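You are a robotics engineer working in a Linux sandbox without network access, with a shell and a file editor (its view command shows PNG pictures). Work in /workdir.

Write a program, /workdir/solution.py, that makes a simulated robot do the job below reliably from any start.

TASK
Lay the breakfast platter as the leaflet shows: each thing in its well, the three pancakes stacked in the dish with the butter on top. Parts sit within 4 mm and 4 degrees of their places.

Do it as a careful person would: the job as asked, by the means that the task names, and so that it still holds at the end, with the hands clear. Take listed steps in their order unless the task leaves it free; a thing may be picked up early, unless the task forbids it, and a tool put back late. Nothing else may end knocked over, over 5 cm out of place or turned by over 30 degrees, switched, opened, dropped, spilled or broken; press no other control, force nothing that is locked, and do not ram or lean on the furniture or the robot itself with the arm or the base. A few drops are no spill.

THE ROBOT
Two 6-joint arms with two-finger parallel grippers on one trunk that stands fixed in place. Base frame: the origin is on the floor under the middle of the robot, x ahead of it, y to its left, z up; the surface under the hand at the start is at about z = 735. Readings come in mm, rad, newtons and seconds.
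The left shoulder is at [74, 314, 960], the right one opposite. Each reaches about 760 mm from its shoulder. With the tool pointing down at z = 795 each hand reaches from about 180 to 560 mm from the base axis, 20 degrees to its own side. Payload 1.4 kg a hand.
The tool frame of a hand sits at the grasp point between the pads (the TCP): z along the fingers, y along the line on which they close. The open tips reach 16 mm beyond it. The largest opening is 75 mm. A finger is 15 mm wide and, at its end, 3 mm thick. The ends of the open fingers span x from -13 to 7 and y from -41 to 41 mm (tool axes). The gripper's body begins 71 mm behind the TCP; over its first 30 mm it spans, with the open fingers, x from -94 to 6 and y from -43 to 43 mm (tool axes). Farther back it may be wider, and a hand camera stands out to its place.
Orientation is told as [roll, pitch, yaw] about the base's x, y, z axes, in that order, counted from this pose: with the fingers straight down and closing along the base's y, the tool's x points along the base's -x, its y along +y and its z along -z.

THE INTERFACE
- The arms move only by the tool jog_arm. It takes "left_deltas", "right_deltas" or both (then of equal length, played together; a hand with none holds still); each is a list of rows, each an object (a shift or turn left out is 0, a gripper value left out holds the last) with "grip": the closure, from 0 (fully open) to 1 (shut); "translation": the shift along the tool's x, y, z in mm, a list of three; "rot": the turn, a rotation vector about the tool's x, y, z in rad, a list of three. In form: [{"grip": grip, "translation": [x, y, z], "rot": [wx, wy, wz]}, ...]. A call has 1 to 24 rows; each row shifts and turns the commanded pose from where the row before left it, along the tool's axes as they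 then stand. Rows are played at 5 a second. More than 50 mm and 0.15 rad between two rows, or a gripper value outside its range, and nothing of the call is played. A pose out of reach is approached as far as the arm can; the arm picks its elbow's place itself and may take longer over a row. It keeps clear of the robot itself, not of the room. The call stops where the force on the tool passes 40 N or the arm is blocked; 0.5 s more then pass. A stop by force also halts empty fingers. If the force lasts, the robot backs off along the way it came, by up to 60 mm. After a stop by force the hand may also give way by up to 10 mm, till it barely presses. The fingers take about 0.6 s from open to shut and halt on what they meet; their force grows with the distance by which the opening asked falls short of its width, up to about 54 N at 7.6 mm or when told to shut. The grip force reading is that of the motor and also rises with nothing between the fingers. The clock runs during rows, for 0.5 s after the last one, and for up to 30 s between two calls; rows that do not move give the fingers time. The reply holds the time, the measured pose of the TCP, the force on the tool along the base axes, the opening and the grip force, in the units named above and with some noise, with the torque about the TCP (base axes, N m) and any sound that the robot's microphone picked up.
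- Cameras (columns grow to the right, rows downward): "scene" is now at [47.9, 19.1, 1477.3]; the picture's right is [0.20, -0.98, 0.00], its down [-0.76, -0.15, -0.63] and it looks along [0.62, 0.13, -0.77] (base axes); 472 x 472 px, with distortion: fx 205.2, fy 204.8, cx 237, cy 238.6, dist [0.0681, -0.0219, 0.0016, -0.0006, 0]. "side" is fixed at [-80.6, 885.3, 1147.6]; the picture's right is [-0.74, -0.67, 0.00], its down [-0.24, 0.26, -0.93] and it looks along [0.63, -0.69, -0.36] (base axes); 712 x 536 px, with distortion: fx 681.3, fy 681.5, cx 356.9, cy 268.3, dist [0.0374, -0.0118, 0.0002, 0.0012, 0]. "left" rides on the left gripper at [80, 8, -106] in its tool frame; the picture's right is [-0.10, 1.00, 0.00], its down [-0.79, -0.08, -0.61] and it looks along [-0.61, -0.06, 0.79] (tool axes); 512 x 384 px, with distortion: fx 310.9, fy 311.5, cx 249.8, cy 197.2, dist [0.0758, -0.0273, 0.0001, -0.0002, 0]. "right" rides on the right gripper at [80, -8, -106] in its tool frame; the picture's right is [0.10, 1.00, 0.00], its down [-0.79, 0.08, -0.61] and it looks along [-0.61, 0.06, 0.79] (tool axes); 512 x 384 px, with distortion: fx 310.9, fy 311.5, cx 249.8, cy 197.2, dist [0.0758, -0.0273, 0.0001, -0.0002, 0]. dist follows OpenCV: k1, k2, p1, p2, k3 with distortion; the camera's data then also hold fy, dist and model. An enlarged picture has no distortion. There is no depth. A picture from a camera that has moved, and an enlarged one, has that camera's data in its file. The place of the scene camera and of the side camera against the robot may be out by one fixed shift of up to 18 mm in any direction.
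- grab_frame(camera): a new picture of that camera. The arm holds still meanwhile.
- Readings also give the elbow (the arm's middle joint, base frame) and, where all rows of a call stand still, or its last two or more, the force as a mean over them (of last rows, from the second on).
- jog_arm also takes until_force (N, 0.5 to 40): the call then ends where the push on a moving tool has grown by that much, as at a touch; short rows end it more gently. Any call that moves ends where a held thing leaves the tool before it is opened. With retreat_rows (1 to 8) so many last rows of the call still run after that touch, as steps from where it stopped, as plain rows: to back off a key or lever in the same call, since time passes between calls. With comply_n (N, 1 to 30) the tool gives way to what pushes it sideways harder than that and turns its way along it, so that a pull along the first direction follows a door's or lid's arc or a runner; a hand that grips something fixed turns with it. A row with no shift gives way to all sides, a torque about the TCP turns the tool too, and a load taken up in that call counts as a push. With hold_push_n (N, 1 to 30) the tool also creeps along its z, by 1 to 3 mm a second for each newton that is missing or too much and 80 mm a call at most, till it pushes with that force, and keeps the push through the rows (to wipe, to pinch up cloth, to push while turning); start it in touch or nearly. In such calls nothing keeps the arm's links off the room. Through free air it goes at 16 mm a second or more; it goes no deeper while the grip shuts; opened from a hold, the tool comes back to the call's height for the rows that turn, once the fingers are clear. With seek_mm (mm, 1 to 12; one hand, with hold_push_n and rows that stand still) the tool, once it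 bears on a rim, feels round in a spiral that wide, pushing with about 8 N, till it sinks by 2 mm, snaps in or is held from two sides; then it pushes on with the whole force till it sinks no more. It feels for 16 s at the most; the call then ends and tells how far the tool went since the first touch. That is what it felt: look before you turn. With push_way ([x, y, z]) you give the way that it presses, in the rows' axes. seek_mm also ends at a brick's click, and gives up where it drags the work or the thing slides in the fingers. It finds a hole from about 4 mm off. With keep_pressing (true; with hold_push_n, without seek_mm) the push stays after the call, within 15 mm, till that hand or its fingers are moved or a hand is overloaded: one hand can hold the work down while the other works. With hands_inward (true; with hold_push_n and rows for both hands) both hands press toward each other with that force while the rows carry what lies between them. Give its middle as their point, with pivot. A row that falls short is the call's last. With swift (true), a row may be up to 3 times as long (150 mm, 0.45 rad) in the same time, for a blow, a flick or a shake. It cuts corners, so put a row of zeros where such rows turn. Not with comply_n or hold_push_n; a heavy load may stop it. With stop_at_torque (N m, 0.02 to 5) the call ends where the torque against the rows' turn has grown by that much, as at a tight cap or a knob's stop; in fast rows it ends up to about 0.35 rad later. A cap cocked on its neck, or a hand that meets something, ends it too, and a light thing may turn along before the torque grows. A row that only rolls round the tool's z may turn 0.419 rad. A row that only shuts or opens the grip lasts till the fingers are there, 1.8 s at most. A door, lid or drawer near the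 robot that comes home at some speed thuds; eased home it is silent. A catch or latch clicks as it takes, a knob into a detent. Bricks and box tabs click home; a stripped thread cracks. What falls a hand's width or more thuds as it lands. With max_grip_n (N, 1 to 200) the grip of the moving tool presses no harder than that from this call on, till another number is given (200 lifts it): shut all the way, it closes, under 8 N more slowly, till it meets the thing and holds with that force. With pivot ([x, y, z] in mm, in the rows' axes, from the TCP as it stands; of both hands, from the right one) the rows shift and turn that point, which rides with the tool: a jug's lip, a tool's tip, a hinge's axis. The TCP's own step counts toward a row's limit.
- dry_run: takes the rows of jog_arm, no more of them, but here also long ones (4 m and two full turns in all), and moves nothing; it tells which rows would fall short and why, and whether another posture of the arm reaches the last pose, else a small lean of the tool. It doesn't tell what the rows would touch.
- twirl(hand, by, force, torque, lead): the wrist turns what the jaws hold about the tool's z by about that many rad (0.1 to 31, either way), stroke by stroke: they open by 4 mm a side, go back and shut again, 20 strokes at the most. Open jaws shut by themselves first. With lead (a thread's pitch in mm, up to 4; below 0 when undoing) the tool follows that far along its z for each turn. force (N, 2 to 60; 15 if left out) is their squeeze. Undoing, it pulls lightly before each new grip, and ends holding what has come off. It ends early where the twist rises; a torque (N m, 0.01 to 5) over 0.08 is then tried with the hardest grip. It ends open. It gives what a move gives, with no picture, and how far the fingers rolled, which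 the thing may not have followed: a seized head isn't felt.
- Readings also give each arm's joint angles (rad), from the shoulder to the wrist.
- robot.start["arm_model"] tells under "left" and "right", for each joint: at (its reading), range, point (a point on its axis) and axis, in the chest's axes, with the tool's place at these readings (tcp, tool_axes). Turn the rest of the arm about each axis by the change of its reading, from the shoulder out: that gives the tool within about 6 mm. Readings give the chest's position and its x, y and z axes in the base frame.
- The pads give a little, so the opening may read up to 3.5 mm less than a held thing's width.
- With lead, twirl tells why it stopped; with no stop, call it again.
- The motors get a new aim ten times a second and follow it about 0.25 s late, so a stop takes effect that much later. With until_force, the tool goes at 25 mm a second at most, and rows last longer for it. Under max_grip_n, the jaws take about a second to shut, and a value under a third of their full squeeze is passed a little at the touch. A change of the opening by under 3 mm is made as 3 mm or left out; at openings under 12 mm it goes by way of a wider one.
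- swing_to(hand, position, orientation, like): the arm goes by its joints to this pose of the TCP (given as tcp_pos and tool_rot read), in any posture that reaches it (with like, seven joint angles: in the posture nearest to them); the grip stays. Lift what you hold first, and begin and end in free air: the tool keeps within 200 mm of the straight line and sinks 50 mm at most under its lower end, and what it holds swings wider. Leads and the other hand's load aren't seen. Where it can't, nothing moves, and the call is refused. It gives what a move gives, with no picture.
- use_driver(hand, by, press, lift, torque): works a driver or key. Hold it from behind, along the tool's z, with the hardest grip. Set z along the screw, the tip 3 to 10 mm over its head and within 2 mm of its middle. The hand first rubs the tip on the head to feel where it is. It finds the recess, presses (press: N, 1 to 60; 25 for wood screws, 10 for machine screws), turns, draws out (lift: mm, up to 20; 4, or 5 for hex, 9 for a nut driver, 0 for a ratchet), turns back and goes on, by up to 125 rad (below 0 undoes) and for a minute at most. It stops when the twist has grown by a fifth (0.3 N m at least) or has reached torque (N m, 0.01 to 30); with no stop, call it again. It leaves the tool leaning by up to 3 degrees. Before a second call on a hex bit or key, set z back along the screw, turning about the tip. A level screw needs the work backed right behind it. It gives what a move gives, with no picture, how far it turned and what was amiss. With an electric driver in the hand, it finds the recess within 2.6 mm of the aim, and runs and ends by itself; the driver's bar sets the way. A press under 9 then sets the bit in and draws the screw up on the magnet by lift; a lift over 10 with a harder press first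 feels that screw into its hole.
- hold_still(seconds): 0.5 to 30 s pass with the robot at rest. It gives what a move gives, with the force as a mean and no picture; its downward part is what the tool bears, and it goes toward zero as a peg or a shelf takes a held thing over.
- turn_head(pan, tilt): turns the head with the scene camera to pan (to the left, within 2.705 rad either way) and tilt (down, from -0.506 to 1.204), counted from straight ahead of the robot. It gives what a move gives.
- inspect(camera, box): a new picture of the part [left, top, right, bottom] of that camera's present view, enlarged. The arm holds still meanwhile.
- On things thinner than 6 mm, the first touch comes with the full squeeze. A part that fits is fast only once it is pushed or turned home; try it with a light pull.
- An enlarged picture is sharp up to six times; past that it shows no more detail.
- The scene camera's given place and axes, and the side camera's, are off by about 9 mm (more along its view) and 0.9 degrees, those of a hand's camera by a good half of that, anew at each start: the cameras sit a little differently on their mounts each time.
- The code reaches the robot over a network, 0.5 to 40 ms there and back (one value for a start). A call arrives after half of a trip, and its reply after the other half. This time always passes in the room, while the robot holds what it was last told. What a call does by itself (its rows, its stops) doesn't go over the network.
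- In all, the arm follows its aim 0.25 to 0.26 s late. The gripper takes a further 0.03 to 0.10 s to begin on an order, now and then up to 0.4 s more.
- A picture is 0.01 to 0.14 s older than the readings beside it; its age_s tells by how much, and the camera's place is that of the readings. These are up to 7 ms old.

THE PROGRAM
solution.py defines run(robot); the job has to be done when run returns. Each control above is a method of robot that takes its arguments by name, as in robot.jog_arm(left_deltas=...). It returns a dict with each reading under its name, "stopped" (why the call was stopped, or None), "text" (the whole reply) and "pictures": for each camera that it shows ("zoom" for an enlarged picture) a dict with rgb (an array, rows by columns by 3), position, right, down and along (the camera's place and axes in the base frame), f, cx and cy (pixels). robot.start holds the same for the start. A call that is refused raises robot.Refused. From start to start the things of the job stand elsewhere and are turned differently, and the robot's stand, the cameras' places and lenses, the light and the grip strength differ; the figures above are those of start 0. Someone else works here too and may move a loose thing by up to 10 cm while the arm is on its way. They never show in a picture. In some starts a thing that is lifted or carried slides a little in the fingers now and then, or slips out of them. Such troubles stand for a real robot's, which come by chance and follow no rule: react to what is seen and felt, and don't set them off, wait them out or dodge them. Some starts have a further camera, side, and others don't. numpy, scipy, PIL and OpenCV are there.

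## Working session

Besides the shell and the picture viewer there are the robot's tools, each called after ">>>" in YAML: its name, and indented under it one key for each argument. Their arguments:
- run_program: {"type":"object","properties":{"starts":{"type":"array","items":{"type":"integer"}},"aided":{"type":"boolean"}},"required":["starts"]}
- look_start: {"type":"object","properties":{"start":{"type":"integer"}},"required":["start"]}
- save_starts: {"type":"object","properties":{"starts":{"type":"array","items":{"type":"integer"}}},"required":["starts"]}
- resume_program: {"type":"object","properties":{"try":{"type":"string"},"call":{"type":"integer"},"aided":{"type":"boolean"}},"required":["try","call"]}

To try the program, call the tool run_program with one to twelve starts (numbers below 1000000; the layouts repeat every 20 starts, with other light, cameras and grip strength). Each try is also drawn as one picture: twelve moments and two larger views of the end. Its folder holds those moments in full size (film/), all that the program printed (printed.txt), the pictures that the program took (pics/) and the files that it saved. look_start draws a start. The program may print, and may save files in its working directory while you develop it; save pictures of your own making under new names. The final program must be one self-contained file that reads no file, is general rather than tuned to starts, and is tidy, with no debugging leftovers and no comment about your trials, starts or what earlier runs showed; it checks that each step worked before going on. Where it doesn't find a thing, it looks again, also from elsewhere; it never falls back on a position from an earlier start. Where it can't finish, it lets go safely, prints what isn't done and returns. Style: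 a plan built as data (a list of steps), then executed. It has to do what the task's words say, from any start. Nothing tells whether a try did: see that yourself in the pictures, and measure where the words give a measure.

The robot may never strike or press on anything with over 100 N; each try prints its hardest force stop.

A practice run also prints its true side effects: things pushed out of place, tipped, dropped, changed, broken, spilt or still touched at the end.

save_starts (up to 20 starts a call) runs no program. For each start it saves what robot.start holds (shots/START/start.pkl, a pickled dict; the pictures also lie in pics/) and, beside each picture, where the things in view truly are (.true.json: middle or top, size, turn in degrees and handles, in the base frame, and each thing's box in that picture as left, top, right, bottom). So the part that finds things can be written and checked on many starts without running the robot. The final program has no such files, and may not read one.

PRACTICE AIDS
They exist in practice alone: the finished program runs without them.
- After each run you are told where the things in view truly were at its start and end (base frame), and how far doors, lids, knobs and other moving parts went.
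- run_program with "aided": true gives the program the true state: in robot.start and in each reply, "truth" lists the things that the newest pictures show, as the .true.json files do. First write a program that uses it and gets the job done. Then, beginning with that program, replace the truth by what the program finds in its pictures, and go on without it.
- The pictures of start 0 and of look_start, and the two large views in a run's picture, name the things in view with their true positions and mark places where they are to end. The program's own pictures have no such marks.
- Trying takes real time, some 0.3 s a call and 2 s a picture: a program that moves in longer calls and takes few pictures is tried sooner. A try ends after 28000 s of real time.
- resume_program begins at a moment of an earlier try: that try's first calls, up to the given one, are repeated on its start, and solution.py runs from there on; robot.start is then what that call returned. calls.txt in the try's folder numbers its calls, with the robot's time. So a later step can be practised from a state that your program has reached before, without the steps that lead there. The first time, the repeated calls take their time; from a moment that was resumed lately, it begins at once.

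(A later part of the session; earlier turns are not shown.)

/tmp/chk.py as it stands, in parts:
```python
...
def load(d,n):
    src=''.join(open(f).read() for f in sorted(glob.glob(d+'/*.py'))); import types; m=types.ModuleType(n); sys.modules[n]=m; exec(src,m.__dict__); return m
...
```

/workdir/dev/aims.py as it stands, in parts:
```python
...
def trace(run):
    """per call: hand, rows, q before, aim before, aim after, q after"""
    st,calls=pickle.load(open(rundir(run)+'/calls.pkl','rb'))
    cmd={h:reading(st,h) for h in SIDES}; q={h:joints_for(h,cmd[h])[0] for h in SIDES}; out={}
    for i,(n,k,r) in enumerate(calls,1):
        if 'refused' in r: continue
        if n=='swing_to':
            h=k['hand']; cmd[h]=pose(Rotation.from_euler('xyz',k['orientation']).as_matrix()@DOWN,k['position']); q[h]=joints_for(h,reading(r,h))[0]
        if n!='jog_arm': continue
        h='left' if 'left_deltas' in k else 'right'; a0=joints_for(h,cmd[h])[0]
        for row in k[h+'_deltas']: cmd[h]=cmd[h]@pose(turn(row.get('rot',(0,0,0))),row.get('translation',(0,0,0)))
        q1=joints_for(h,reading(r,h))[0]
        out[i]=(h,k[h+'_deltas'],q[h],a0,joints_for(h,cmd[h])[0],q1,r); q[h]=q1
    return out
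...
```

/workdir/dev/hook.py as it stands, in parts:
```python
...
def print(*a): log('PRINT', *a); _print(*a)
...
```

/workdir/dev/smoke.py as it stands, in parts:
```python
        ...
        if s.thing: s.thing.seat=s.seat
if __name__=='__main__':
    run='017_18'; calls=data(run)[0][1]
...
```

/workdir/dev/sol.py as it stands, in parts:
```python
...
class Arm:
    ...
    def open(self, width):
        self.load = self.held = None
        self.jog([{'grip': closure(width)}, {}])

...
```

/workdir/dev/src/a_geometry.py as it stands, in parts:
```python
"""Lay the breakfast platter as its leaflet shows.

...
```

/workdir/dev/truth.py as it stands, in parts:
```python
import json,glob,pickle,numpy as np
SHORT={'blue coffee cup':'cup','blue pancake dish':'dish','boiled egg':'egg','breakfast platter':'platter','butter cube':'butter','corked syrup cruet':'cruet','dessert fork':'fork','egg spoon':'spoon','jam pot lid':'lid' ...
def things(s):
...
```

```bash
cd /workdir/dev; cat > judge.py <<'E'
"""python judge.py 019  -> true final errors for each start of a run (aided only) and troubles"""
import sys,glob,pickle,numpy as np,re
W={'blue pancake dish':(-40,0,758.5),'butter cube':(-40,0,830.4),'white egg cup':(62,-135,764),'boiled egg':(62,-135,800.5),'blue coffee cup':(-62,-150,774.4),'corked syrup cruet':(74,-42,790),'white jam pot':(74,40,765),'jam pot lid':(74,40,792.2),'rolled red napkin':(-20,146,761.3),'dessert fork':(-28,93,753),'egg spoon':(-28,-88,753)}
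def errors(truth):
    P=[t for t in truth if t['name']=='breakfast platter'][0]; a=np.radians(P['yaw']+90); R=np.array([[np.cos(a),np.sin(a)],[-np.sin(a),np.cos(a)]])
    out=[]; pk=iter((763,787,811))
    for t in sorted(truth,key=lambda t:t['centre'][2]):
        n=t['name']
        if n=='mini pancake': w=(-40,0,next(pk,0))
        elif n in W: w=W[n]
        else: continue
        d=np.r_[R@(np.array(t['centre'][:2])-P['centre'][:2]),t['centre'][2]]-w
        y=t['yaw']-P['yaw']; per={'butter cube':90,'rolled red napkin':180,'dessert fork':360,'egg spoon':360,'blue coffee cup':360}.get(n)
        y=(y+per/2)%per-per/2 if per else 0
        out.append((n.split()[-1] if 'egg cup' not in n else 'eggcup',d,y,t['tilt']))
    return out
if __name__=='__main__':
  for d in sorted(glob.glob(f'/workdir/runs/{sys.argv[1].replace("_","_start")}*')):
    try: start,calls=pickle.load(open(d+'/calls.pkl','rb'))
    except Exception as e: print(d,e); continue
    tr={}
    for n,k,r in calls:
        ts=r.get('truth') or []
        if ts:
            for nm in {t['name'] for t in ts}: tr[nm]=[t for t in ts if t['name']==nm]
    if not tr: continue
    e=errors(sum(tr.values(),[]))
    bad=[x for x in e if np.linalg.norm(x[1])>4 or abs(x[2])>4 or (x[3]>4 and x[0]!='napkin' and not (x[0]=='pancake' and x[3]>176))]
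    print(d.split('/')[-1],len(calls),'OK' if not bad and len(e)==14 else 'BAD',' '.join('%s %.1f%s%s'%(n,np.linalg.norm(v),'/y%d'%y if y else '','/t%d'%t if t else '') for n,v,y,t in e))
E
python judge.py 019; cat src/g_world.py
```

```text
019_start1 618 BAD spoon 1.0 fork 2.4/y-1/t15 dish 1.1 napkin 2.0 pancake 3.0 eggcup 1.0 pot 1.4 cup 1.5 pancake 2.0 cruet 1.4 lid 1.0 egg 1.1/t1 pancake 3.6 cube 2.9
019_start18 582 OK fork 2.4 spoon 1.6/y-1 dish 1.7 napkin 0.7 pancake 2.5 eggcup 1.9 pot 1.3 cup 0.7/y2 pancake 3.0 cruet 1.3 lid 0.5 egg 1.9/t2 pancake 1.6 cube 1.7
019_start2 922 OK fork 2.2 spoon 1.0 dish 1.5 napkin 2.3 pancake 1.4 eggcup 1.4 pot 1.0 cup 1.1 pancake 0.0 cruet 1.0 lid 1.0 egg 1.1/t1 pancake 1.0 cube 1.1
019_start3 930 OK fork 1.4 spoon 2.0 dish 1.5 napkin 1.6/t7 pancake 1.0 eggcup 1.0 pot 1.4 cup 1.5/y-1 pancake 2.2 cruet 1.4 lid 1.4 egg 1.1/t1 pancake 2.0 cube 2.3

# ---------------------------------------------------------------- the table and what lies on it

CELL = 2.
GRID_CENTRE, GRID_HALF = np.array([480., 0.]), np.array([420., 860.])
GRID = np.dstack(np.meshgrid(*(c + np.arange(-h, h + 1, CELL) for c, h in zip(GRID_CENTRE, GRID_HALF)), indexing='ij'))
RING_ON_BOARD = (117, -80, 7)
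SHAPES['slab'] = Shape(bar(-100, 155, 880, 0, 60, ''))     # the plate on which the arms stand
SLAB_CENTRE = np.array([0., 0., 835.])


def cells(points):
    """Flat indices into a height map."""
    ij = np.clip(((points[..., :2] - GRID[0, 0]) / CELL + .5).astype(np.int32), 0, np.array(GRID.shape[:2], np.int32) - 1)
    return ij[..., 0] * GRID.shape[1] + ij[..., 1]


def disc(radius):
    n = int(round(radius / CELL))
    return (np.hypot(*np.mgrid[-n:n + 1, -n:n + 1]) <= n + .3).astype(np.uint8)


def grid_in(T):
    return (GRID - T[:2, 3]) @ rot_z(heading(T))[:2, :2]


def beyond_rectangle(points, half, corner):
    """How far points lie outside a rectangle with round corners; negative inside."""
    over = np.abs(points) - half + corner
    return np.linalg.norm(np.maximum(over, 0), axis=-1) + np.minimum(over.max(-1), 0) - corner


def raise_to(heights, points):
    np.maximum.at(heights.reshape(-1), cells(points), points[:, 2])


def likeness(tone, colour):
    """How well tones, taken against the wood's, agree with a colour: 0 to 1."""
    mean, spread = np.array(COLOURS[colour], np.float32)
    return 1 / (1 + (((tone - mean) / spread) ** 2).sum(-1) / 6) ** 3


def wood_tone(view, platter):
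    uv = view.project(apply(platter, np.insert(np.mgrid[-100:101:8., -165:166:8.].reshape(2, -1).T, 2, 0, axis=1)))
    tone = sample(view.tone, uv)
    return np.median(tone[view.contains(uv) & wooden(tone)], 0)


@dataclass(eq=False)
class Thing:
    kind: str
    pose: np.ndarray = None     # None while it is lost
    seat: np.ndarray = None     # its place in the platter's frame
    views: list = field(default_factory=list)       # pictures of it where it now lies
    last_seen: np.ndarray = None
    mirages: list = field(default_factory=list)     # where the head's camera seemed to show it, but it was not

    @property
    def shape(self):
        return SHAPES[self.kind]

    def lose(self):
        self.last_seen, self.pose, self.views = self.pose[:3, 3], None, []

    def triangles(self):
        return apply(self.pose, self.shape.vertices)[self.shape.faces]

    def points(self):
        return apply(self.pose, np.vstack([self.shape.points, self.shape.vertices]))


class World:
    """Everything seen so far, in a frame in which the platter is level."""

    def __init__(self, platter):
        self.platter, self.boards, self.fixtures, self.things = platter, [], [], []
        self.slab = Thing('slab', pose(p=SLAB_CENTRE))
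        self.failures = []                                              # hands and tool poses at which a move went wrong
        self.wood = {}                                                  # the wood's tone in each camera
        self.leaflet = np.zeros(GRID.shape[:2], np.float32)             # heights
        self.clutter = np.zeros(GRID.shape[:2], bool)                   # where something unknown may stand
        self.level()

    def level(self):
        """Rebuild the height map of the table, the boards and the platter."""
        ground = np.full(GRID.shape[:2], TABLE, np.float32)
        for board in self.boards:
            ground[beyond_rectangle(grid_in(board), BOARD_HALF, 15) < 0] = BOARD_TOP
        local = grid_in(self.platter)
        ground[beyond_rectangle(local, PLATTER_HALF, 20) < 0] = PLATTER_TOP
        for x, y, r in ROUND_WELLS.values():
            ground[np.linalg.norm(local - (x, y), axis=-1) < r] = PLATTER_TOP - WELL_DEPTH
        for x, y, a, b in SLOTS.values():
            ground[(np.abs(local - (x, y)) < (a, b)).all(-1)] = PLATTER_TOP - WELL_DEPTH
        for fixture in self.fixtures:
            raise_to(ground, fixture.points())
        self.ground, self.sunken = ground, (beyond_rectangle(local, PLATTER_HALF, 20) < -3).reshape(-1)
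        front = np.mean([board[0, 3] - BOARD_HALF[0] for board in self.boards] or [self.platter[0, 3] - 170])
        self.on_table = (GRID[..., 0] > max(front, 190)).reshape(-1)

    def others(self, thing=None):
        return [other for other in self.things if other is not thing and other.pose is not None]

    def heights(self, without=None):
        heights = self.ground.copy()
        for other in self.others(without):
            raise_to(heights, other.points())
        return cv2.morphologyEx(heights, cv2.MORPH_CLOSE, np.ones((2, 2), np.uint8))

    def hiding(self, eye, centre, radius, without=None):
        """The triangles of whatever may stand between an eye and a ball."""
        way = unit(centre - eye)
        near = [other for other in self.others(without)
                if np.linalg.norm(np.cross(other.pose[:3, 3] - eye, way)) < radius + other.shape.radius]
        return [other.triangles() for other in near + [self.slab]]

    def tones(self, view, uv=None):
        return (view.tone if uv is None else sample(view.tone, uv)) - self.wood[view.camera]

    def find_boards(self, view):
        tone, covered, _ = plan_view(view, self.tones(view), BOARD_TOP, GRID_CENTRE, GRID_HALF, CELL)
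        evidence = (likeness(tone, 'green') - likeness(tone, 'wood')) * covered
        self.boards = []
        for side in (1, -1):
            best, n = (0,), 105
            for yaw in np.arange(-12, 12.1, 1.) * DEG:
                local = np.mgrid[-n:n + 1, -n:n + 1].transpose(1, 2, 0) * CELL @ rot_z(yaw)[:2, :2]
                beyond = (np.abs(local) - BOARD_HALF).max(-1)
                template = (np.clip(-beyond, -1, 1) * (beyond < 16)).astype(np.float32)
                score = cv2.filter2D(evidence, -1, template) * (side * grid_in(self.platter)[..., 1] > 200)
                if score.max() > best[0]:
                    best = (score.max(), pose(rot_z(yaw), (*GRID.reshape(-1, 2)[score.argmax()], BOARD_TOP)))
            if best[0] > 4000:
                self.boards.append(best[1])
                if side > 0:
                    self.fixtures = [Thing('ring', best[1] @ pose(p=RING_ON_BOARD))]
        self.level()

    def find_leaflet(self, view):
        """The leaflet leans back from its lower edge, which is where paper begins behind the platter."""
        tone, covered, points = plan_view(view, self.tones(view), TABLE, self.platter[:2, 3] + (290, 0), (170, 340), CELL)
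        paper = ((tone[..., 1] > -.08) & (tone[..., 2] < -.26) & covered).astype(np.uint8)
        paper = cv2.morphologyEx(paper, cv2.MORPH_OPEN, np.ones((2, 9), np.uint8))
        front = points[paper.argmax(0), np.arange(paper.shape[1]), :2][paper.any(0)]
        best = (60, None)
        for yaw in np.arange(-30, 30.1, .5) * DEG:
            local = front @ rot_z(yaw)[:2, :2]
            agree = np.abs(local[:, :1] - local[:, 0]) < 2.5
            row = agree[agree.sum(1).argmax()] if len(front) else agree
            if row.sum() > best[0]:
                best = (row.sum(), pose(rot_z(yaw), (*front[row].mean(0), TABLE)))
        edge = best[1] if best[1] is not None else self.platter @ pose(p=(170, 0, 0))
        local = grid_in(edge)
        within = (local[..., 0] > -2) & (np.abs(local[..., 1]) < 240)
        self.leaflet = np.where(within, TABLE + np.minimum(8 + 1.5 * local[..., 0], 270), 0).astype(np.float32)
        self.leaflet_edge = edge

    def find_clutter(self, view):
        """Mark sharp outlines that belong to nothing known."""
        tone, covered, _ = plan_view(view, self.tones(view), TABLE, GRID_CENTRE, GRID_HALF, CELL)
        steep = np.linalg.norm(np.stack(np.gradient(tone, axis=(0, 1)), -1) * CONTRAST[:, None], axis=-2)
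        odd = ((steep * (.6, 1)).max(-1) > .07) | (likeness(tone, 'wood') < .03) | ~covered
        known = (self.ground > TABLE).astype(np.uint8)
        for thing in self.others():
            known.reshape(-1)[cells(view.on_plane(view.project(thing.points()), TABLE))] = 1
        odd &= (cv2.dilate(known, disc(18)) == 0) & (GRID[..., 0] > 260) & (np.abs(grid_in(self.platter)[..., 1]) > 340)
        odd &= cv2.erode(self.on_table.reshape(odd.shape).astype(np.uint8), disc(20)) > 0
        self.clutter = cv2.morphologyEx(odd.astype(np.uint8), cv2.MORPH_CLOSE, disc(16)) > 0

    # -- measuring things

    def resting(self, thing):
        """A prior that makes a thing touch what is under it, and lie flat where that is flat."""
        heights = self.heights(thing)
        floor, bumps = cv2.erode(heights, disc(4)).reshape(-1), cv2.dilate(heights, disc(2)).reshape(-1)

        def prior(T):
            points = apply(T, thing.shape.points[:1500])
            under = cells(points)
            gap = np.clip(0, (points[:, 2] - bumps[under]).min(), (points[:, 2] - floor[under]).min())
            firm = 1 / (1.2 + (points[:, 2] - floor[under]).min() - (points[:, 2] - bumps[under]).min())
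            up = T[2, :3]
            faces = np.vstack([np.eye(3), -np.eye(3)]) if thing.kind in BOXES else np.array([UP, -UP, unit(up * (1, 1, 0))])
            lean = np.cross(T[:3, :3] @ faces[(faces @ up).argmax()], UP)
            flat = bumps[under].max() - floor[under].min() < 1 and np.linalg.norm(lean) < .35
            stiff = 0 if thing.kind == 'egg' else 1 / DEG if flat else .2 / DEG if thing.kind in RIVALS else .04 / DEG
            return np.diag([0, 0, firm, stiff, stiff, 0]), np.r_[0, 0, -gap * firm, stiff * lean]
        return prior

    def seated(self, thing):
        """A prior that gives a thing the height and the attitude that it has in its place."""
        seat = self.platter @ thing.seat
        stiff = 0 if thing.kind == 'egg' else 5 / DEG

        def prior(T):
            lean = np.cross(T[:3, :3] @ seat[2, :3], UP)
            return np.diag([0, 0, 2, stiff, stiff, 0]), np.r_[0, 0, 2 * (seat - T)[2, 3], stiff * lean]
        return prior

    def near_seat(self, thing, T):
        return thing.seat is not None and np.linalg.norm((self.platter @ thing.seat - T)[:3, 3]) < 15

    def mark_wells(self, view):
        """Keep the rims of the wells and slots from being taken for the outlines of things."""
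        view.taken = np.zeros(view.rgb.shape[:2], np.uint8)
        for rim in RIMS:
            rim = apply(self.platter, rim)
            uv = view.project(rim)
            width = int(2 + 1.2 / view.mm_per_pixel(rim).mean())
            for a, b in zip(uv, np.roll(uv, 1, 0)):
                if view.contains(np.array([a, b]), -60).all():
                    cv2.line(view.taken, *(tuple(int(round(x)) for x in end) for end in (a, b)), 1, width)

    def fit(self, thing, T, views, reaches, prior, shape=None, fussy=1.):
        """Fit a thing's outline, and grade it by outline and colours; `fussy` tells how much the colours count."""
        shape = shape or thing.shape
        hiding = {view: view.blockers + self.hiding(view.pose[:3, 3], T[:3, 3], shape.radius, thing) for view in views}

        def edges_of(T, view):
            points, along, share = outline(shape, T, view, hiding[view])
            shown = (points[:, 2] > PLATTER_TOP) | ~self.sunken[cells(points)]
            if len(points):
                shown &= sample(view.taken, view.project(points)) == 0
            return points[shown], along[shown], share, None
        fit = fit_edges(T, views, edges_of, reaches, prior)
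        points, colours = apply(fit.pose, shape.points[:400]), shape.colours[shape.point_face[:400]]
        grades = []
        for view, match in zip(views, fit.match):
            seen = view.sees(points, hiding[view] + [apply(fit.pose, shape.vertices)[shape.faces]])
            tone = self.tones(view, view.project(points))
            likes = [likeness(tone[seen & (colours == c)], c) for c in set(colours)]
            weights = [min(len(like), 4 if c == 'steel' else 12) for c, like in zip(set(colours), likes)]
            colour = sum(w * like.mean() for w, like in zip(weights, likes) if w) / max(sum(weights), 1)
            grades.append(match * min(1., colour / fussy / (.45 if view.camera == 'scene' else .22)))
        fit.grade = float(np.dot(grades, fit.sight) / max(sum(fit.sight), .3))
        return fit

    def unexplained(self, view, without=None):
        """The pixels that show the table's working area, less the things known there."""
        small = np.dstack(np.meshgrid(*(np.arange(0, n, 4.) for n in view.size)))
        spots = view.on_plane(small, PLATTER_TOP + 5)
        local = np.abs(apply(inverse(self.platter), spots) - (60, 0, 0))
        inside = (local[..., 0] < 270) & (local[..., 1] < 600) & (self.leaflet.reshape(-1)[cells(spots)] < TABLE + 60)
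        inside[inside] = view.sees(spots[inside], view.blockers + [self.slab.triangles()])
        mask = cv2.resize(inside.astype(np.uint8), tuple(view.size), interpolation=cv2.INTER_NEAREST)
        for other in self.others(without):
            uv = view.project(apply(other.pose, other.shape.vertices))
            if view.contains(uv).any():
                cv2.fillConvexPoly(mask, cv2.convexHull(uv.astype(np.int32)), 0)
        return mask

    def candidates(self, thing, view, near=None, count=7):
        """Spots on the table where the picture suggests this thing."""
        tone, colour = self.tones(view), LOOKS[thing.kind][0]
        like = likeness(tone, colour)
        if colour != 'shell':
            like /= like + likeness(tone, 'wood') + likeness(tone, 'green') + .1
        like *= self.unexplained(view, thing)
        z = BOARD_TOP + min(thing.shape.height / 2, 20)
        score, covered, points = plan_view(view, like, z, GRID_CENTRE, GRID_HALF, 2 * CELL)
        blur = {'dish': 28, 'lid': 4, 'butter': 6, 'fork': 8, 'spoon': 8}.get(thing.kind, 11)
        score = cv2.GaussianBlur(score * covered, (0, 0), blur / (2 * CELL))
        if near is not None:
            score *= np.linalg.norm(points[..., :2] - near[:2], axis=-1) < 160
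        if thing.kind == 'egg':
            score[score < .3] = 0
            score[score > 0] *= roundness(view, points[score > 0], 23)
        peaks = np.flatnonzero((score == cv2.dilate(score, disc(8))) & (score > .2 * score.max()) & (score > .02))
        return points.reshape(-1, 3)[peaks[np.argsort(-score.reshape(-1)[peaks])[:count]]]

    def guesses(self, thing, view, spot, attitudes, count=3):
        """The poses near a spot at which the thing's colours and outline roughly agree with the picture."""
        shape, eye = thing.shape, view.pose[:3, 3]
        floor = cv2.erode(self.heights(thing), disc(6)).reshape(-1)
        frame = aligning(UP, unit(spot - eye))
        play, distance = int(6 + shape.radius / 4) * 2, np.linalg.norm(spot - eye)
        n = int(shape.radius * 1.6 + play)
        patch = spot + np.insert(np.mgrid[-n:n + 1, -n:n + 1].transpose(1, 2, 0), 2, 0, axis=-1) @ frame.T
        tone = self.tones(view, view.project(patch))
        slope_a, slope_b = np.gradient(tone * CONTRAST, axis=(0, 1))
        energy = (slope_a ** 2 + slope_b ** 2).sum(-1)
        doubled = np.dstack([(slope_a ** 2 - slope_b ** 2).sum(-1), 2 * (slope_a * slope_b).sum(-1)]) / (energy + .002)[..., None]
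        doubled = cv2.GaussianBlur(doubled, (0, 0), 1.5).reshape(-1, 2)
        names = sorted(set(shape.colours))
        likes = np.array([cv2.GaussianBlur(likeness(tone, c), (0, 0), 1).ravel() for c in names])
        steps = np.mgrid[-play:play + 1:2, -play:play + 1:2].reshape(2, -1).T
        own, colours = shape.points[:260], shape.colours[shape.point_face[:260]]

        def to_patch(points):
            d = (points - eye) @ frame
            return d[:, :2] / d[:, 2:] * distance

        def indices(points):
            ij = np.clip(np.round(to_patch(points)).astype(int) + n + steps[:, None], 0, 2 * n)
            return ij[..., 0] * (2 * n + 1) + ij[..., 1]

        def settle(T, through):
            """T slid along a camera ray until it rests."""
            for _ in range(2):
                points = apply(T, own)
                T = shifted(T, -through / through[2] * (points[:, 2] - floor[cells(points)]).min())
            return T

        found = []
        for R in attitudes:
            key = own[(colours == LOOKS[thing.kind][0]) & (shape.normals[shape.point_face[:260]] @ R.T @ frame[:, 2] < 0)]
            T = settle(pose(R, spot - R @ (key.mean(0) if len(key) else np.zeros(3))), frame[:, 2])
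            seen = view.sees(apply(T, own), [apply(T, shape.vertices)[shape.faces]])
            points, along, _ = outline(shape, T, view, count=70)
            if seen.sum() < 10 or len(points) < 10:
                continue
            angle = 2 * np.arctan2(*(to_patch(points + along) - to_patch(points)).T[::-1])
            edge = -(doubled[indices(points)] * np.c_[np.cos(angle), np.sin(angle)]).sum(-1).mean(1)
            score = 2 * edge + likes[np.searchsorted(names, colours[seen]), indices(apply(T, own[seen]))].mean(1)
            step = frame[:, :2] @ steps[score.argmax()] * np.linalg.norm(T[:3, 3] - eye) / distance
            found.append((score.max(), settle(shifted(T, step), frame[:, 2])))
        return [T for _, T in sorted(found, key=lambda pair: -pair[0])[:count]]

    def possible(self, thing, T, view):
        """Whether a thing can have a pose: not within the leaflet, nor where it was sought in vain."""
        points = apply(T, thing.shape.points[:200])
        under = cells(points)
        in_leaflet = (self.leaflet.reshape(-1)[under] > points[:, 2] + 10) & (self.ground.reshape(-1)[under] == TABLE)
        mirage = view.camera == 'scene' and any(np.linalg.norm(place - T[:3, 3]) < 11 for place in thing.mirages)
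        return in_leaflet.mean() < .3 and not mirage

    def search(self, thing, view, near=None):
        """The best fit of a lost thing anywhere in a picture, or near a point; None if there is none."""
        best, merit, prior, reaches = None, -np.inf, self.resting(thing), (4, 3, 2, 1.5, 1)
        spots = self.candidates(thing, view, near)
        for attitudes, handicap in zip(LOOKS[thing.kind][1:], (0, .2)):
            for spot in spots:
                for T in self.guesses(thing, view, spot, attitudes):
                    fit = self.fit(thing, T, [view], reaches, prior)
                    if thing.kind in RIVALS and fit.grade > .4:
                        if self.fit(thing, fit.pose, [view], reaches[2:], prior, SHAPES[RIVALS[thing.kind]]).grade > fit.grade:
                            continue
                    if fit.merit - handicap > merit and self.possible(thing, fit.pose, view):
                        best, merit = fit, fit.merit - handicap
                if best and best.grade > SURE:
                    break
            if best and best.grade > LIKELY:
                break
        return best

    def locate(self, thing, view):
        """The best fit where a thing is thought to be; failing that, leaning there; failing that, nearby."""
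        T, prior, reaches = thing.pose, self.resting(thing), (6, 4, 3, 2, 1.5, 1)
        fit = self.fit(thing, T, [view], reaches, prior, fussy=.4)
        if self.near_seat(thing, T):
            fit = best_of([fit, self.fit_seated(thing, T, [view])])
        if fit.grade < LIKELY:
            foot = T[:3, 3] - thing.shape.height / 2 * UP
            leaning = [twisted(T, np.r_[2 * UP, turn_of(R)], foot) for R in tilts((9, 6))]
            fit = best_of([fit] + [self.fit(thing, T, [view], reaches, prior, fussy=.4) for T in leaning])
        other = self.search(thing, view, T[:3, 3]) if fit.grade < LIKELY else None
        return other if other is not None and other.grade > FOUND and other.merit > fit.merit + .1 else fit

    def fit_seated(self, thing, T, views):
        """The best fit of a thing that sits properly in its place, if not quite in the middle of it."""
        seat = self.platter @ thing.seat
        upright = pose(aligning(T[:3, :3] @ seat[2, :3], UP) @ T[:3, :3] if thing.kind != 'egg' else T[:3, :3])
        starts = (shifted(upright, seat[:3, 3]), shifted(upright, np.r_[T[:2, 3], seat[2, 3]]))
        return best_of(self.fit(thing, start, views, (3, 2, 1.5, 1, 1), self.seated(thing), fussy=.4) for start in starts)

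    def refine(self, thing, T, views):
        """The best fit to several pictures among the poses that look much like T."""
        fit = partial(self.fit, thing, views=views, prior=self.resting(thing), fussy=1. if thing.pose is None else .4)
        if thing.kind == 'cup':
            T = fit(T, reaches=(3, 2, 1.5), shape=SHAPES['bare cup']).pose
            T = max(T @ pose(rot_z(around(60))), key=lambda T: self.handle_evidence(thing, T, views))
        starts = [T @ pose(R) for R in FLAT + LOOKALIKES.get(thing.kind, [])]
        rough = sorted((fit(start, reaches=(5, 3, 2)) for start in starts), key=lambda fit: -fit.merit)
        best = best_of(fit(start.pose, reaches=(2, 1.5, 1, 1)) for start in rough[:3])
        best.pose = usual_way_up(thing.kind, best.pose)
        if self.near_seat(thing, best.pose):
            seated = self.fit_seated(thing, best.pose, views)
            log('  free', best); log('  seat', seated)
            best = seated if seated.merit > best.merit - .14 else best
        return best

    def confirms(self, thing, view):
        """Whether a picture shows a thing just where it is thought to be, or hides that spot."""
        fit = self.fit(thing, thing.pose, [view], (4, 3, 2, 1.5, 1), lambda T: hold_level(T, thing.pose), fussy=.6)
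        change = twist_between(thing.pose, fit.pose, thing.pose[:3, 3])
        log('confirm', thing, fit, change[:3], change[5] / DEG)
        still = np.linalg.norm(change[:3]) < 2.2 and abs(change[5]) * thing.shape.radius < 3
        return fit.sight[0] < .3 or (fit.grade > FOUND and still)

    def handle_evidence(self, cup, T, views):
        """Each bit of the handle's outline counts for this pose if the pictures show it, and against if not."""
        total = 0.
        for view in views:
            hiding = view.blockers + self.hiding(view.pose[:3, 3], T[:3, 3], cup.shape.radius, cup)
            points, along, _ = outline(cup.shape, T, view, hiding, 260)
            handle = np.linalg.norm(apply(inverse(T), points)[:, :2], axis=1) > 31
            if handle.sum() > 1:
                _, offset, clear = find_edges(view, points[handle], along[handle], 1.5)
                blue = likeness(self.tones(view, view.project(points[handle])), 'blue')
                total += (clear * np.exp(-offset ** 2 / 3) * (.7 + .3 * (blue > .02)) - .35).sum()
        return total

    def move_platter(self, T):
        """Take over a new level pose of the platter; what stands on it goes along."""
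        T = pose(rot_z(heading(T)), (*T[:2, 3], PLATTER_TOP))
        for thing in self.others():
            if self.on_platter(thing.pose):
                thing.pose, thing.views = T @ inverse(self.platter) @ thing.pose, []
        self.platter = T
        self.level()

    def on_platter(self, T, margin=0.):
        return beyond_rectangle(apply(inverse(self.platter), T[:3, 3])[:2], PLATTER_HALF, 20) < margin


RIVALS = {'fork': 'spoon', 'spoon': 'fork'}
SURE, LIKELY, FOUND = .88, .75, .5      # grades of a fit


def hold_level(T, goal):
    """Equations that let T slide and spin, but keep the height and the lean of a goal."""
    weights = np.array([.1, .1, 2, 2 / DEG, 2 / DEG, .2 / DEG])
    return np.diag(weights), weights * twist_between(T, goal, T[:3, 3])


def usual_way_up(kind, T):
    """Of the poses that look the same, the one that is most like the thing's pose on the platter."""
    if kind == 'napkin':
        turns = [flip @ rot_z(a) for flip in (np.eye(3), rot_x(np.pi)) for a in around(360)]
        return T @ pose(max(turns, key=lambda R: (T[0, :3] @ R[:, 2]) - T[2, :3] @ R[:, 0]))
    return T @ pose(rot_x(np.pi)) if kind in ('pancake', 'butter') and T[2, 2] < 0 else T


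def roundness(view, centres, radius):
    """How much of the outline of a ball at each of these centres shows in the picture."""
    scale = 1 / np.median(view.mm_per_pixel(centres)) if len(centres) else 1
    slope_v, slope_u = np.gradient(view.tone * CONTRAST, axis=(0, 1))
    energy = (slope_u ** 2 + slope_v ** 2).sum(-1)
    doubled = np.dstack([(slope_u ** 2 - slope_v ** 2).sum(-1), 2 * (slope_u * slope_v).sum(-1)]) / (energy + .0008 / scale ** 2)[..., None]
    doubled = cv2.GaussianBlur(doubled, (0, 0), 2 * scale)
    way = unit(centres - view.pose[:3, 3])
    first = unit(np.cross(way, (0, 1, 0)))
    a = around(24)[:, None]
    uv = view.project(centres[:, None] + radius * (np.cos(a) * first[:, None] + np.sin(a) * np.cross(way, first)[:, None]))
    out = unit(uv - uv.mean(1, keepdims=True))
    weights = np.stack([out[..., 0] ** 2 - out[..., 1] ** 2, 2 * out[..., 0] * out[..., 1]], -1)
    parts = [(sample(doubled, uv[i:i + 30000]) * weights[i:i + 30000]).sum(-1).mean(1) for i in range(0, len(uv), 30000)]
    return np.maximum(np.concatenate(parts + [[]]), 0)
```

```bash
cd /workdir/dev; cat src/j_arm.py src/i_planner.py
```

```text
# ---------------------------------------------------------------- moving an arm

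FRICTION = np.array([.007, .025, .015, .015, .014, .014])   # how far a moving joint trails its aim
NIMBLENESS = np.array([.005, .004, .004, .012, .012, .025])  # how freely each joint is used for small corrections
NEGLIGIBLE = np.array([.0006, .0012, .0015, .0015, .0015, .005])


def reading(reply, hand):
    return pose(Rotation.from_euler('xyz', reply[hand + '_tool_rot']).as_matrix() @ DOWN, reply[hand + '_tcp_pos'])


def closure(opening):
    return float(np.clip(1 - opening / FULL_OPENING, 0, 1))


class Arm:
    """One arm. All poses that it takes and gives are true poses in the world's frame."""

    def __init__(self, robot, hand):
        self.robot, self.hand = robot, hand
        self.command = reading(robot.start, hand)
        self.model = ArmModel(hand, inverse(self.command) @ View(robot.start['pictures'][hand], hand).told)
        self.offset = np.eye(4)         # a correction of the model that holds near the present pose
        self.in_step = True             # whether `command` is known to be the robot's own
        self.parked = False
        self.band = np.array([-FRICTION, FRICTION])     # a joint sticks while its aim leads it by an angle in this band
        self.way = np.zeros(6)                          # the way in which each joint last moved
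        self.load = self.held = None    # the thing in the hand, and its pose in the tool's frame
        self.load_width = 0.
        self.note(robot.start)

    def note(self, reply):
        self.reply, self.opening = reply, reply[self.hand + '_opening']
        self.joints = joints_for(self.hand, reading(reply, self.hand))[0]

    @property
    def aim(self):
        return joints_for(self.hand, self.command)[0]

    @property
    def q(self):
        """The joint readings, less the twist that the motors' effort puts into them."""
        return self.joints + self.model.bend(self.joints, self.aim - self.joints) - self.model.bend(self.joints)

    @property
    def tool(self):
        return self.offset @ self.model.tool(self.joints, self.aim - self.joints)

    def near(self, T, angle, distance):
        return angle_between(self.tool, T) < angle and np.linalg.norm((T - self.tool)[:2, 3]) < distance

    # -- talking to the robot

    def jog(self, rows, **options):
        """Play rows; tell whether they were all in reach."""
        self.parked = False
        self.note(self.robot.jog_arm(**{self.hand + '_deltas': rows}, **options))
        stopped, text = self.reply['stopped'], self.reply['text']
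        if self.load is not None and (self.opening < self.load_width / 2 - 2 or 'left the tool' in text):
            self.load.pose = self.tool @ self.held
            self.load.lose()
            self.load = self.held = None
            stopped = stopped or 'it lost its load'
        if self.reply['stopped'] or 'out of reach' in text:
            self.command, self.in_step = reading(self.reply, self.hand), bool(self.reply['stopped'])
            self.get_in_step()
        if stopped or 'leant on' in text:
            raise Trouble(f'the {self.hand} arm stopped: {stopped or "it touched something"}')
        return 'out of reach' not in text

    def get_in_step(self):
        """Give the robot a fresh command, as its own is unknown after a row that fell short."""
        if not self.in_step:
            T = forward(self.hand, self.joints + self.band.mean(0))
            try:
                self.note(self.robot.swing_to(
                    hand=self.hand, position=T[:3, 3].tolist(), like=self.reply[self.hand + '_joint angles'],
                    orientation=Rotation.from_matrix(T[:3, :3] @ DOWN).as_euler('xyz').tolist()))
                self.command, self.in_step = T, True
            except self.robot.Refused:
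                pass

    def play(self, aims, grip=None):
        """Give the motors one aim after another, a row for each unless the step is too long for one."""
        aims, reached = list(aims), True
        while aims:
            rows = []
            while aims and len(rows) < 24:
                step, change = inverse(self.command) @ forward(self.hand, aims[0]), aims[0] - self.aim
                parts = int(max(np.linalg.norm(step[:3, 3]) / 40, np.linalg.norm(turn_of(step)) / .12, np.abs(change).max() / .2)) + 1
                T = forward(self.hand, self.aim + change / parts if parts > 1 else aims.pop(0))
                step, self.command = inverse(self.command) @ T, T
                rows.append({'translation': step[:3, 3].tolist(), 'rot': turn_of(step).tolist()})
            if grip is not None:
                rows[0]['grip'], grip = grip, None
            reached = self.jog(rows)
        return reached

    # -- allowing for friction

    def lead(self, way):
        """How far the aims have to lead the joints to move each one its way, or to leave it be."""
        low, high = self.band
        idle = np.clip(self.aim - self.q, .85 * low + .15 * high, .15 * low + .85 * high)
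        return np.select([way > 0, way < 0], [high, low], idle)

    def learn_friction(self, way, moved, same_posture):
        """A joint that was driven stops at the edge of its band; one that stuck has a wider band than was thought."""
        low, high = self.band
        edge = self.aim - self.q + way * ~moved * .15 * FRICTION
        measured = np.clip(way * (edge - np.where(way > 0, low, high)), 1.1 * FRICTION, 2.8 * FRICTION)
        width = np.where(same_posture & (way * self.way < 0), measured, high - low)
        self.band = np.where(way == 0, self.band, np.clip(np.sort([edge, edge - way * width], 0), -.075, .075))
        self.way = np.where(moved & (way != 0), way, self.way)

    def follow(self, legs, pace=30., grip=None):
        """Go along legs of tool poses, at about `pace` mm a row."""
        aims, way = [], np.zeros(6)
        for leg in legs:
            q = self.model.readings_for(inverse(self.offset) @ leg)
            length = np.maximum(np.linalg.norm(np.diff(leg[:, :3, 3], axis=0), axis=1), 270 * np.abs(np.diff(q, axis=0)).max(1))
            run = np.r_[0, np.cumsum(length)]
            if run[-1] < 1:
                continue
            at = np.linspace(0, run[-1], int(run[-1] / pace) + 2)
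            q = np.stack([np.interp(at, run, column) for column in q.T], 1)
            for here, step in zip(q, np.gradient(q, axis=0)):
                way = np.where(np.abs(step) > .0015, np.sign(step), way)
                aims.append(here + self.lead(way))
        if self.play(aims + [(aims or [self.aim])[-1]] * 2, grip):
            self.learn_friction(way, way != 0, False)
        self.get_in_step()

    def travel(self, T, room, opening=None, margin=16):
        """Go to a pose by way of free air, opening the fingers to a given width on the way."""
        self.offset = np.eye(4)
        load = None if self.load is None else apply(self.held, self.load.shape.points[:200])
        legs = way_over(self.model, room, self.tool, within_reach(self.model, T), max(self.opening, opening or 0), load, margin)
        self.follow(legs, 36 if load is None else 28, None if opening is None else closure(opening))

    def go_straight(self, T, grip=None):
        start = self.tool
        step = twist_between(start, T, start[:3, 3])
        path = np.array([twisted(start, s * step, start[:3, 3]) for s in np.linspace(0, 1, 6)])
        self.follow([within_reach(self.model, path)], 10, grip)

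    def rise(self, by):
        self.go_straight(shifted(self.tool, by * way_out(self.tool)))

    def miss(self, T, point):
        return twist_between(self.tool, T, apply(self.tool, point))

    def nudge(self, T, point, free=True):
        """One small step toward T that minds a point in the tool's frame most; the wrist does much of the work."""
        weights, before = 1 / np.array([.3, .3, .6, DEG, DEG, DEG]), self.q
        tool, pivots, axes = chain(self.hand, before)
        J = np.c_[np.cross(axes, apply(tool, point) - pivots), axes].T * weights[:, None]
        miss = self.miss(T, point)
        damping = NIMBLENESS * (1 + abs(miss[2]) / 2)
        step = np.linalg.solve(J.T @ J + np.diag(damping ** -2), J.T @ (miss * weights))
        way = np.sign(step) * (np.abs(step) > NEGLIGIBLE)
        reached = self.play([before + step * np.abs(way) + self.lead(way)] * 3)
        if reached and free:
            self.learn_friction(way, (self.q - before) * way > np.maximum(.3 * np.abs(step), .001), True)
        return reached

    def settle(self, T, point, across, height, twist=2.5 * DEG, tries=8):
        """Edge the tool toward T until a point in the tool's frame is near enough; return what that point still lacks."""
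        for _ in range(tries):
            miss = self.miss(T, point)
            if np.linalg.norm(miss[:2]) < across and abs(miss[2]) < height and np.linalg.norm(miss[3:]) < twist:
                break
            if not self.nudge(T, point):
                break
        return self.miss(T, point)[:3]

    def set_down(self, T, point):
        """Go the last few mm down to T, pressing gently on whatever comes first; return what the point still lacks."""
        for _ in range(3):
            before = self.miss(T, point)[2]
            if before > -.9 or not self.nudge(T, point, free=False) or self.miss(T, point)[2] < before + .8:
                break
        return self.miss(T, point)[:3]

    def relax(self):
        """Stop pushing on whatever the hand touches."""
        self.play([self.q + self.lead(np.zeros(6))])

    # -- fingers and camera

    def shut(self, force):
        """Close the fingers until they stand still."""
        self.jog([{'grip': 1.}, {}], max_grip_n=force)
        for _ in range(4):
            before = self.opening
            self.jog([{}])
            if before - self.opening < .6:
                break
        self.load_width = self.opening

    def open(self, width):
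        self.load = self.held = None
        self.jog([{'grip': closure(width)}, {}])

    def look(self):
        view = View(self.robot.grab_frame(camera=self.hand)['pictures'][self.hand], self.hand)
        view.pose = self.tool @ self.model.mount()
        view.blockers = [apply(self.tool, hand_triangles(self.opening))]
        view.slack = .3
        if self.load is not None:
            self.load.pose = self.tool @ self.held
        return view


# ---------------------------------------------------------------- planning

CLUTTER_TOP = TABLE + 125
MOVE_COST = 3.
# Spare opening, room around the fingers, whether unknown things count, and the cost of doing without.
CLEARANCES = ((4, 2, False, 2), (9, 2, False, 1), (9, 4, False, .8), (18, 4, False, .6), (18, 10, False, .4), (9, 2, True, 2.5))


class Room:
    """What a hand has to keep clear of."""

    def __init__(self, world, without=None):
        self.heights, self.failures = world.heights(without), world.failures

        def slab(margin):
            covered = (np.abs(grid_in(world.slab.pose)) < np.add((155, 440), margin)).all(-1)
            return covered * np.float32(world.slab.pose[2, 3] + 30 + margin)
        self.solid = np.maximum.reduce([self.heights, world.leaflet, slab(4)])
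        self.feared = np.maximum.reduce([self.solid, slab(14), world.clutter * np.float32(CLUTTER_TOP)])
        self.grown = {}

    def gap(self, points, margin, feared=False):
        """The least height of the points above anything within `margin` mm of them."""
        if (margin, feared) not in self.grown:
            self.grown[margin, feared] = cv2.dilate(self.feared if feared else self.solid, disc(margin)).reshape(-1)
        return (points[..., 2] - self.grown[margin, feared][cells(points)]).min(-1)

    def hand_gap(self, hand, q, T, opening, margin, feared=False):
        """The same for a whole hand; its body and wrist are given more room than its fingers."""
        return np.minimum.reduce([self.gap(finger_points(T, opening), margin, feared),
                                  self.gap(apply(T, BODY_POINTS), margin + 6, feared) - margin - 2,
                                  self.gap(motor_centres(hand, q, T), margin + 36, feared) - MOTOR_RADIUS - margin])


def posture(model, T):
    """Joint angles for tool poses, and a cost for lying near the arm's limits: infinite beyond them."""
    q, spare = joints_for(model.hand, inverse(model.base()) @ T)
    slack = np.minimum(q - model.values[2] - JOINT_RANGE[0], JOINT_RANGE[1] - q + model.values[2]).min(-1)
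    cost = np.maximum(45 - spare, 0) / 25 + np.maximum(.25 - slack, 0) * 6
    return q, np.where((spare > 4) & (slack > .08), cost, np.inf)


def strain(model, T, width, room):
    """How awkward it is to hold something of that width with the tool at each of the poses T."""
    q, cost = posture(model, T)
    tilt = np.arccos(np.clip(-T[..., 2, 2], -1, 1)) / DEG
    ok = np.isfinite(cost) & (tilt < 63) & (np.abs(T[..., 2, 1]) < .5)
    width = np.broadcast_to(width, cost.shape)
    ok[ok] = room.hand_gap(model.hand, q[ok], T[ok], width[ok] + 4, 0) > .8
    q, T, tilt, width = q[ok], T[ok], tilt[ok], width[ok]
    extra = (tilt / 40) ** 2 + (np.maximum(tilt - 35, 0) / 15) ** 2 + 5 * np.abs(T[:, 2, 1])
    for spare, margin, feared, price in CLEARANCES:
        extra += price * (room.hand_gap(model.hand, q, T, np.minimum(width + spare, FULL_OPENING), margin, feared) < .8)
    for hand, tool in room.failures:
        extra += 2.5 * (hand == model.hand) * (angle_between(tool, T) < .35) * (np.linalg.norm((T - tool)[:, :3, 3], axis=1) < 30)
    gap = trunk_gap(model.hand, q - model.bend(q))
    cost[ok] += np.where(gap > 0, extra + np.maximum(20 - gap, 0) / 10, np.inf)
    return np.where(ok, cost, np.inf)


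def way_out(T):
    """The steepest direction that leads straight out from between the fingers."""
    return unit(UP - T[2, 1] * T[:3, 1])


def levelled(T, depth=8.):
    """Tool poses turned about their pads until the fingers close on a level line."""
    y = unit(T[..., :3, 1] * (1, 1, 0))
    z = unit(T[..., :3, 2] - y * (y * T[..., :3, 2]).sum(-1, keepdims=True))
    level = T.copy()
    level[..., :3, :] = np.stack([np.cross(y, z), y, z, T[..., :3, 3] + depth * (T[..., :3, 2] - z)], -1)
    return level


LYING = spun([rot_y(np.pi / 2)], 12)
# How each kind may be put down on the way; upright if it is not listed.
RESTING_ATTITUDES = {'cup': spun(FLAT, 12), 'butter': spun(FLAT, 4, np.pi / 2), 'fork': spun(FLAT, 12), 'spoon': spun(FLAT, 12),
                     'napkin': LYING, 'cruet': FLAT + LYING, 'egg': spun([rot_y(1.85)], 12)}


def cradled(cup, world):
    """The poses in which an egg cup holds an egg that does not point up yet."""
    if cup.pose[2, 2] < .99 or not world.on_platter(cup.pose):
        return []
    return [(pose(R, cup.pose[:3, 3] + (34.4 - 3 * R[2, 2] ** 2) * UP + 4.6 * R[:, 2]), 0.) for R in tilts((25, 8), (50, 12), (75, 12))]


def resting_places(world, thing, room, count=14):
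    """Poses, well spread, at which a thing can be left for a moment; each with a cost."""
    shape, platter = thing.shape, world.platter
    high, low = cv2.dilate(room.feared, disc(8)).reshape(-1), cv2.erode(room.heights, disc(8)).reshape(-1)
    spots = apply(platter, np.insert(np.mgrid[-170:171:10, -400:401:10].reshape(2, -1).T, 2, 0, axis=1).astype(float))
    places = [place for cup in world.others() if thing.kind == 'egg' and cup.kind == 'egg cup' for place in cradled(cup, world)]
    for R in RESTING_ATTITUDES.get(thing.kind, FLAT):
        points = shape.points[:150] @ R.T
        lift = -(shape.vertices @ R[2]).min()
        under = cells(spots[:, None] + points)
        level = high[under].max(1)
        flat = (level - low[under].min(1) < .5) & (level < PLATTER_TOP + 1) & world.on_table[under].all(1)
        free = np.c_[spots[flat, :2], level[flat]]
        chosen = []
        if len(free):
            nearest = 60 + np.abs(free[:, 1] - platter[1, 3]).max() - np.abs(free[:, 1] - platter[1, 3])
            while len(chosen) < count and nearest.max() > 30:
                chosen.append(free[nearest.argmax()])
                nearest = np.minimum(nearest, np.linalg.norm(free - chosen[-1], axis=1) * (1.3 - np.abs(free[:, 1] - platter[1, 3]) / 500))
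        risk = 4. if thing.kind == 'egg' else .7 if thing.kind == 'cruet' and R[2, 2] < .5 else 0.
        places += [(pose(R, spot + lift * UP), risk) for spot in chosen]
    return places


@dataclass
class Move:
    """One pick and place: the hand, the tool's pose in the thing's frame, and where the thing is to go."""
    hand: str
    grasp: np.ndarray
    held: np.ndarray            # the thing's pose in the tool's frame once the fingers have shut
    width: float
    target: np.ndarray
    final: bool


def plan_move(world, models, thing, goal, ready=None):
    """The first move of the easiest way to the goal, or to any resting place if there is no goal.

    `ready` is a hand that hovers over the thing, with its tool's pose; grasps close to that are preferred.
    """
    room, table = Room(world, thing), GRASPS[thing.kind]

    def strains(tools, spare=0):
        return np.array([strain(models[hand], tools, table.width + spare, room) for hand in SIDES])

    tools = thing.pose @ table.poses
    slant = np.abs(tools[..., 2, 1])
    pick = np.hstack([strains(tools, 3), strains(levelled(tools), 3 + 12 * slant) + np.where(slant < .6, 12 * slant, np.inf)])
    pick, tools = pick + table.cost, np.vstack([tools, levelled(tools)])
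    if ready is not None:
        pick[list(SIDES).index(ready[0])] -= np.maximum(1.2 - 2 * angle_between(ready[1], tools), 0)
    places = [] if goal is None else [(goal, 0.)]
    put = np.array([1.3 * strains(T @ table.poses).min(1) for T, _ in places]).reshape((-1,) + pick[:, 0].shape)
    if goal is None or (pick.min(1) + put[0]).min() > MOVE_COST + 2:
        stops = resting_places(world, thing, room)
        there = np.array([strains(T @ table.poses, 3).min(1) + risk / 2 for T, risk in stops]).reshape((-1,) + put.shape[1:])
        onward = np.zeros(len(stops)) if goal is None else np.full(len(stops), np.inf)
        for _ in range(0 if goal is None else 3):
            best = np.concatenate([put, there + onward[:, None, None]]).min(0)
            onward = (there + table.cost + best).min((1, 2)) + MOVE_COST
        places, put = places + stops, np.concatenate([put, there + onward[:, None, None]])
    total = pick.min(1) + put
    if not np.isfinite(total).any():
        raise Hopeless(f'no way to move the {thing.kind}')
    place, hand, grasp = np.unravel_index(total.argmin(), total.shape)
    variant, target = pick[hand, :, grasp].argmin(), places[place][0]
    move = Move(list(SIDES)[hand], inverse(thing.pose) @ tools[variant, grasp], inverse(table.poses[variant % len(table.poses), grasp]),
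                table.width[grasp], target, target is goal)
    move.cost = total.min()
    return move


def viewpoints(model, room, target, distance, leans, margin=16):
    """Tool poses in free air from which the hand's camera sees a point ahead of the fingers; their joint angles; costs."""
    mount = model.mount()
    sight = mount[:3, :3] @ unit(np.array([0, -.27, 1]))
    upright = pose(aligning(DOWN @ sight, -UP) @ DOWN)
    upright[:3, 3] = distance * UP - upright[:3, :3] @ mount[:3, 3]
    T = np.array([pose(lean @ rot_z(roll), target) for lean in leans for roll in around(18)]) @ upright
    q, cost = posture(model, T)
    ok = np.isfinite(cost) & (T[:, 2, 2] < -.3)
    ok[ok] = room.hand_gap(model.hand, q[ok], T[ok], FULL_OPENING, margin, True) > margin
    ok[ok] = trunk_gap(model.hand, q[ok] - model.values[2]) > 15
    return T[ok], q[ok], cost[ok]


def within_reach(model, T):
    """Tool poses drawn toward the shoulder, and turned at the wrist, as far as is needed to reach them."""
    base = model.base()
    for _ in range(3):
        lack = np.maximum(5 - joints_for(model.hand, inverse(base) @ T)[1], 0)
        wrist = T[..., :3, 3] - T[..., :3, :3] @ WRIST_TO_TCP
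        T = shifted(T, unit((shoulder(model.hand) - wrist) * (1, 1, 0)) * lack[..., None])
    q = np.clip(joints_for(model.hand, inverse(base) @ T)[0], *(JOINT_RANGE + model.values[2] + [[.06], [-.06]]))
    return base @ forward(model.hand, q)


def crossing(model, start, end, level):
    """Tool poses from one pose to another; with `level`, such that a load turns about the vertical where it can."""
    hand, base, t = model.hand, model.base(), np.linspace(0, 1, 25)[:, None]
    q0, q1 = (joints_for(hand, inverse(base) @ T)[0] for T in (start, end))
    path = base @ forward(hand, q0 + t * (q1 - q0))
    change = end[:3, :3] @ start[:3, :3].T
    yaw = 2 * np.arctan2(change[1, 0] - change[0, 1], 1 + np.trace(change))
    for spin in sorted(yaw + np.array([-2, 0, 2]) * np.pi, key=abs) if level else ():
        rest, even = turn_of(rot_z(-spin) @ change), path.copy()
        even[:, :3, :3] = [rot_z(spin * s) @ turn(rest * s) @ start[:3, :3] for s in t.ravel()]
        q, cost = posture(model, within_reach(model, even))
        if np.isfinite(cost[2:-2]).all() and np.abs(np.diff(q, axis=0)).max() < .5:
            return even
    return path


def arch(heights):
    """The lowest curve over these heights that does not sag anywhere."""
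    i, j, k = np.ogrid[(slice(len(heights)),) * 3]
    chords = heights[i] + (heights[j] - heights[i]) * (k - i) / np.maximum(j - i, 1)
    return np.where((i <= k) & (k <= j), chords, -np.inf).max((0, 1))


def way_over(model, room, start, end, opening, load=None, margin=16):
    """Three legs of tool poses: up, across just above everything on the way, and down."""
    across = crossing(model, start, end, load is not None)
    for _ in range(2):
        q = joints_for(model.hand, inverse(model.base()) @ across)[0]
        gap = room.hand_gap(model.hand, q, across, opening, margin, True)
        if load is not None:
            gap = np.minimum(gap, room.gap(apply(across, load), margin, True))
        needed = across[:, 2, 3] + np.maximum(margin - gap, 0)
        across[:, 2, 3] = arch(needed)
        across = within_reach(model, across)
    up, down = (within_reach(model, np.array([shifted(T, z * UP) for z in np.linspace(0, top[2, 3] - T[2, 3], 6)]))
                for T, top in ((start, across[0]), (end, across[-1])))
    return [up, across, down[::-1]]
```

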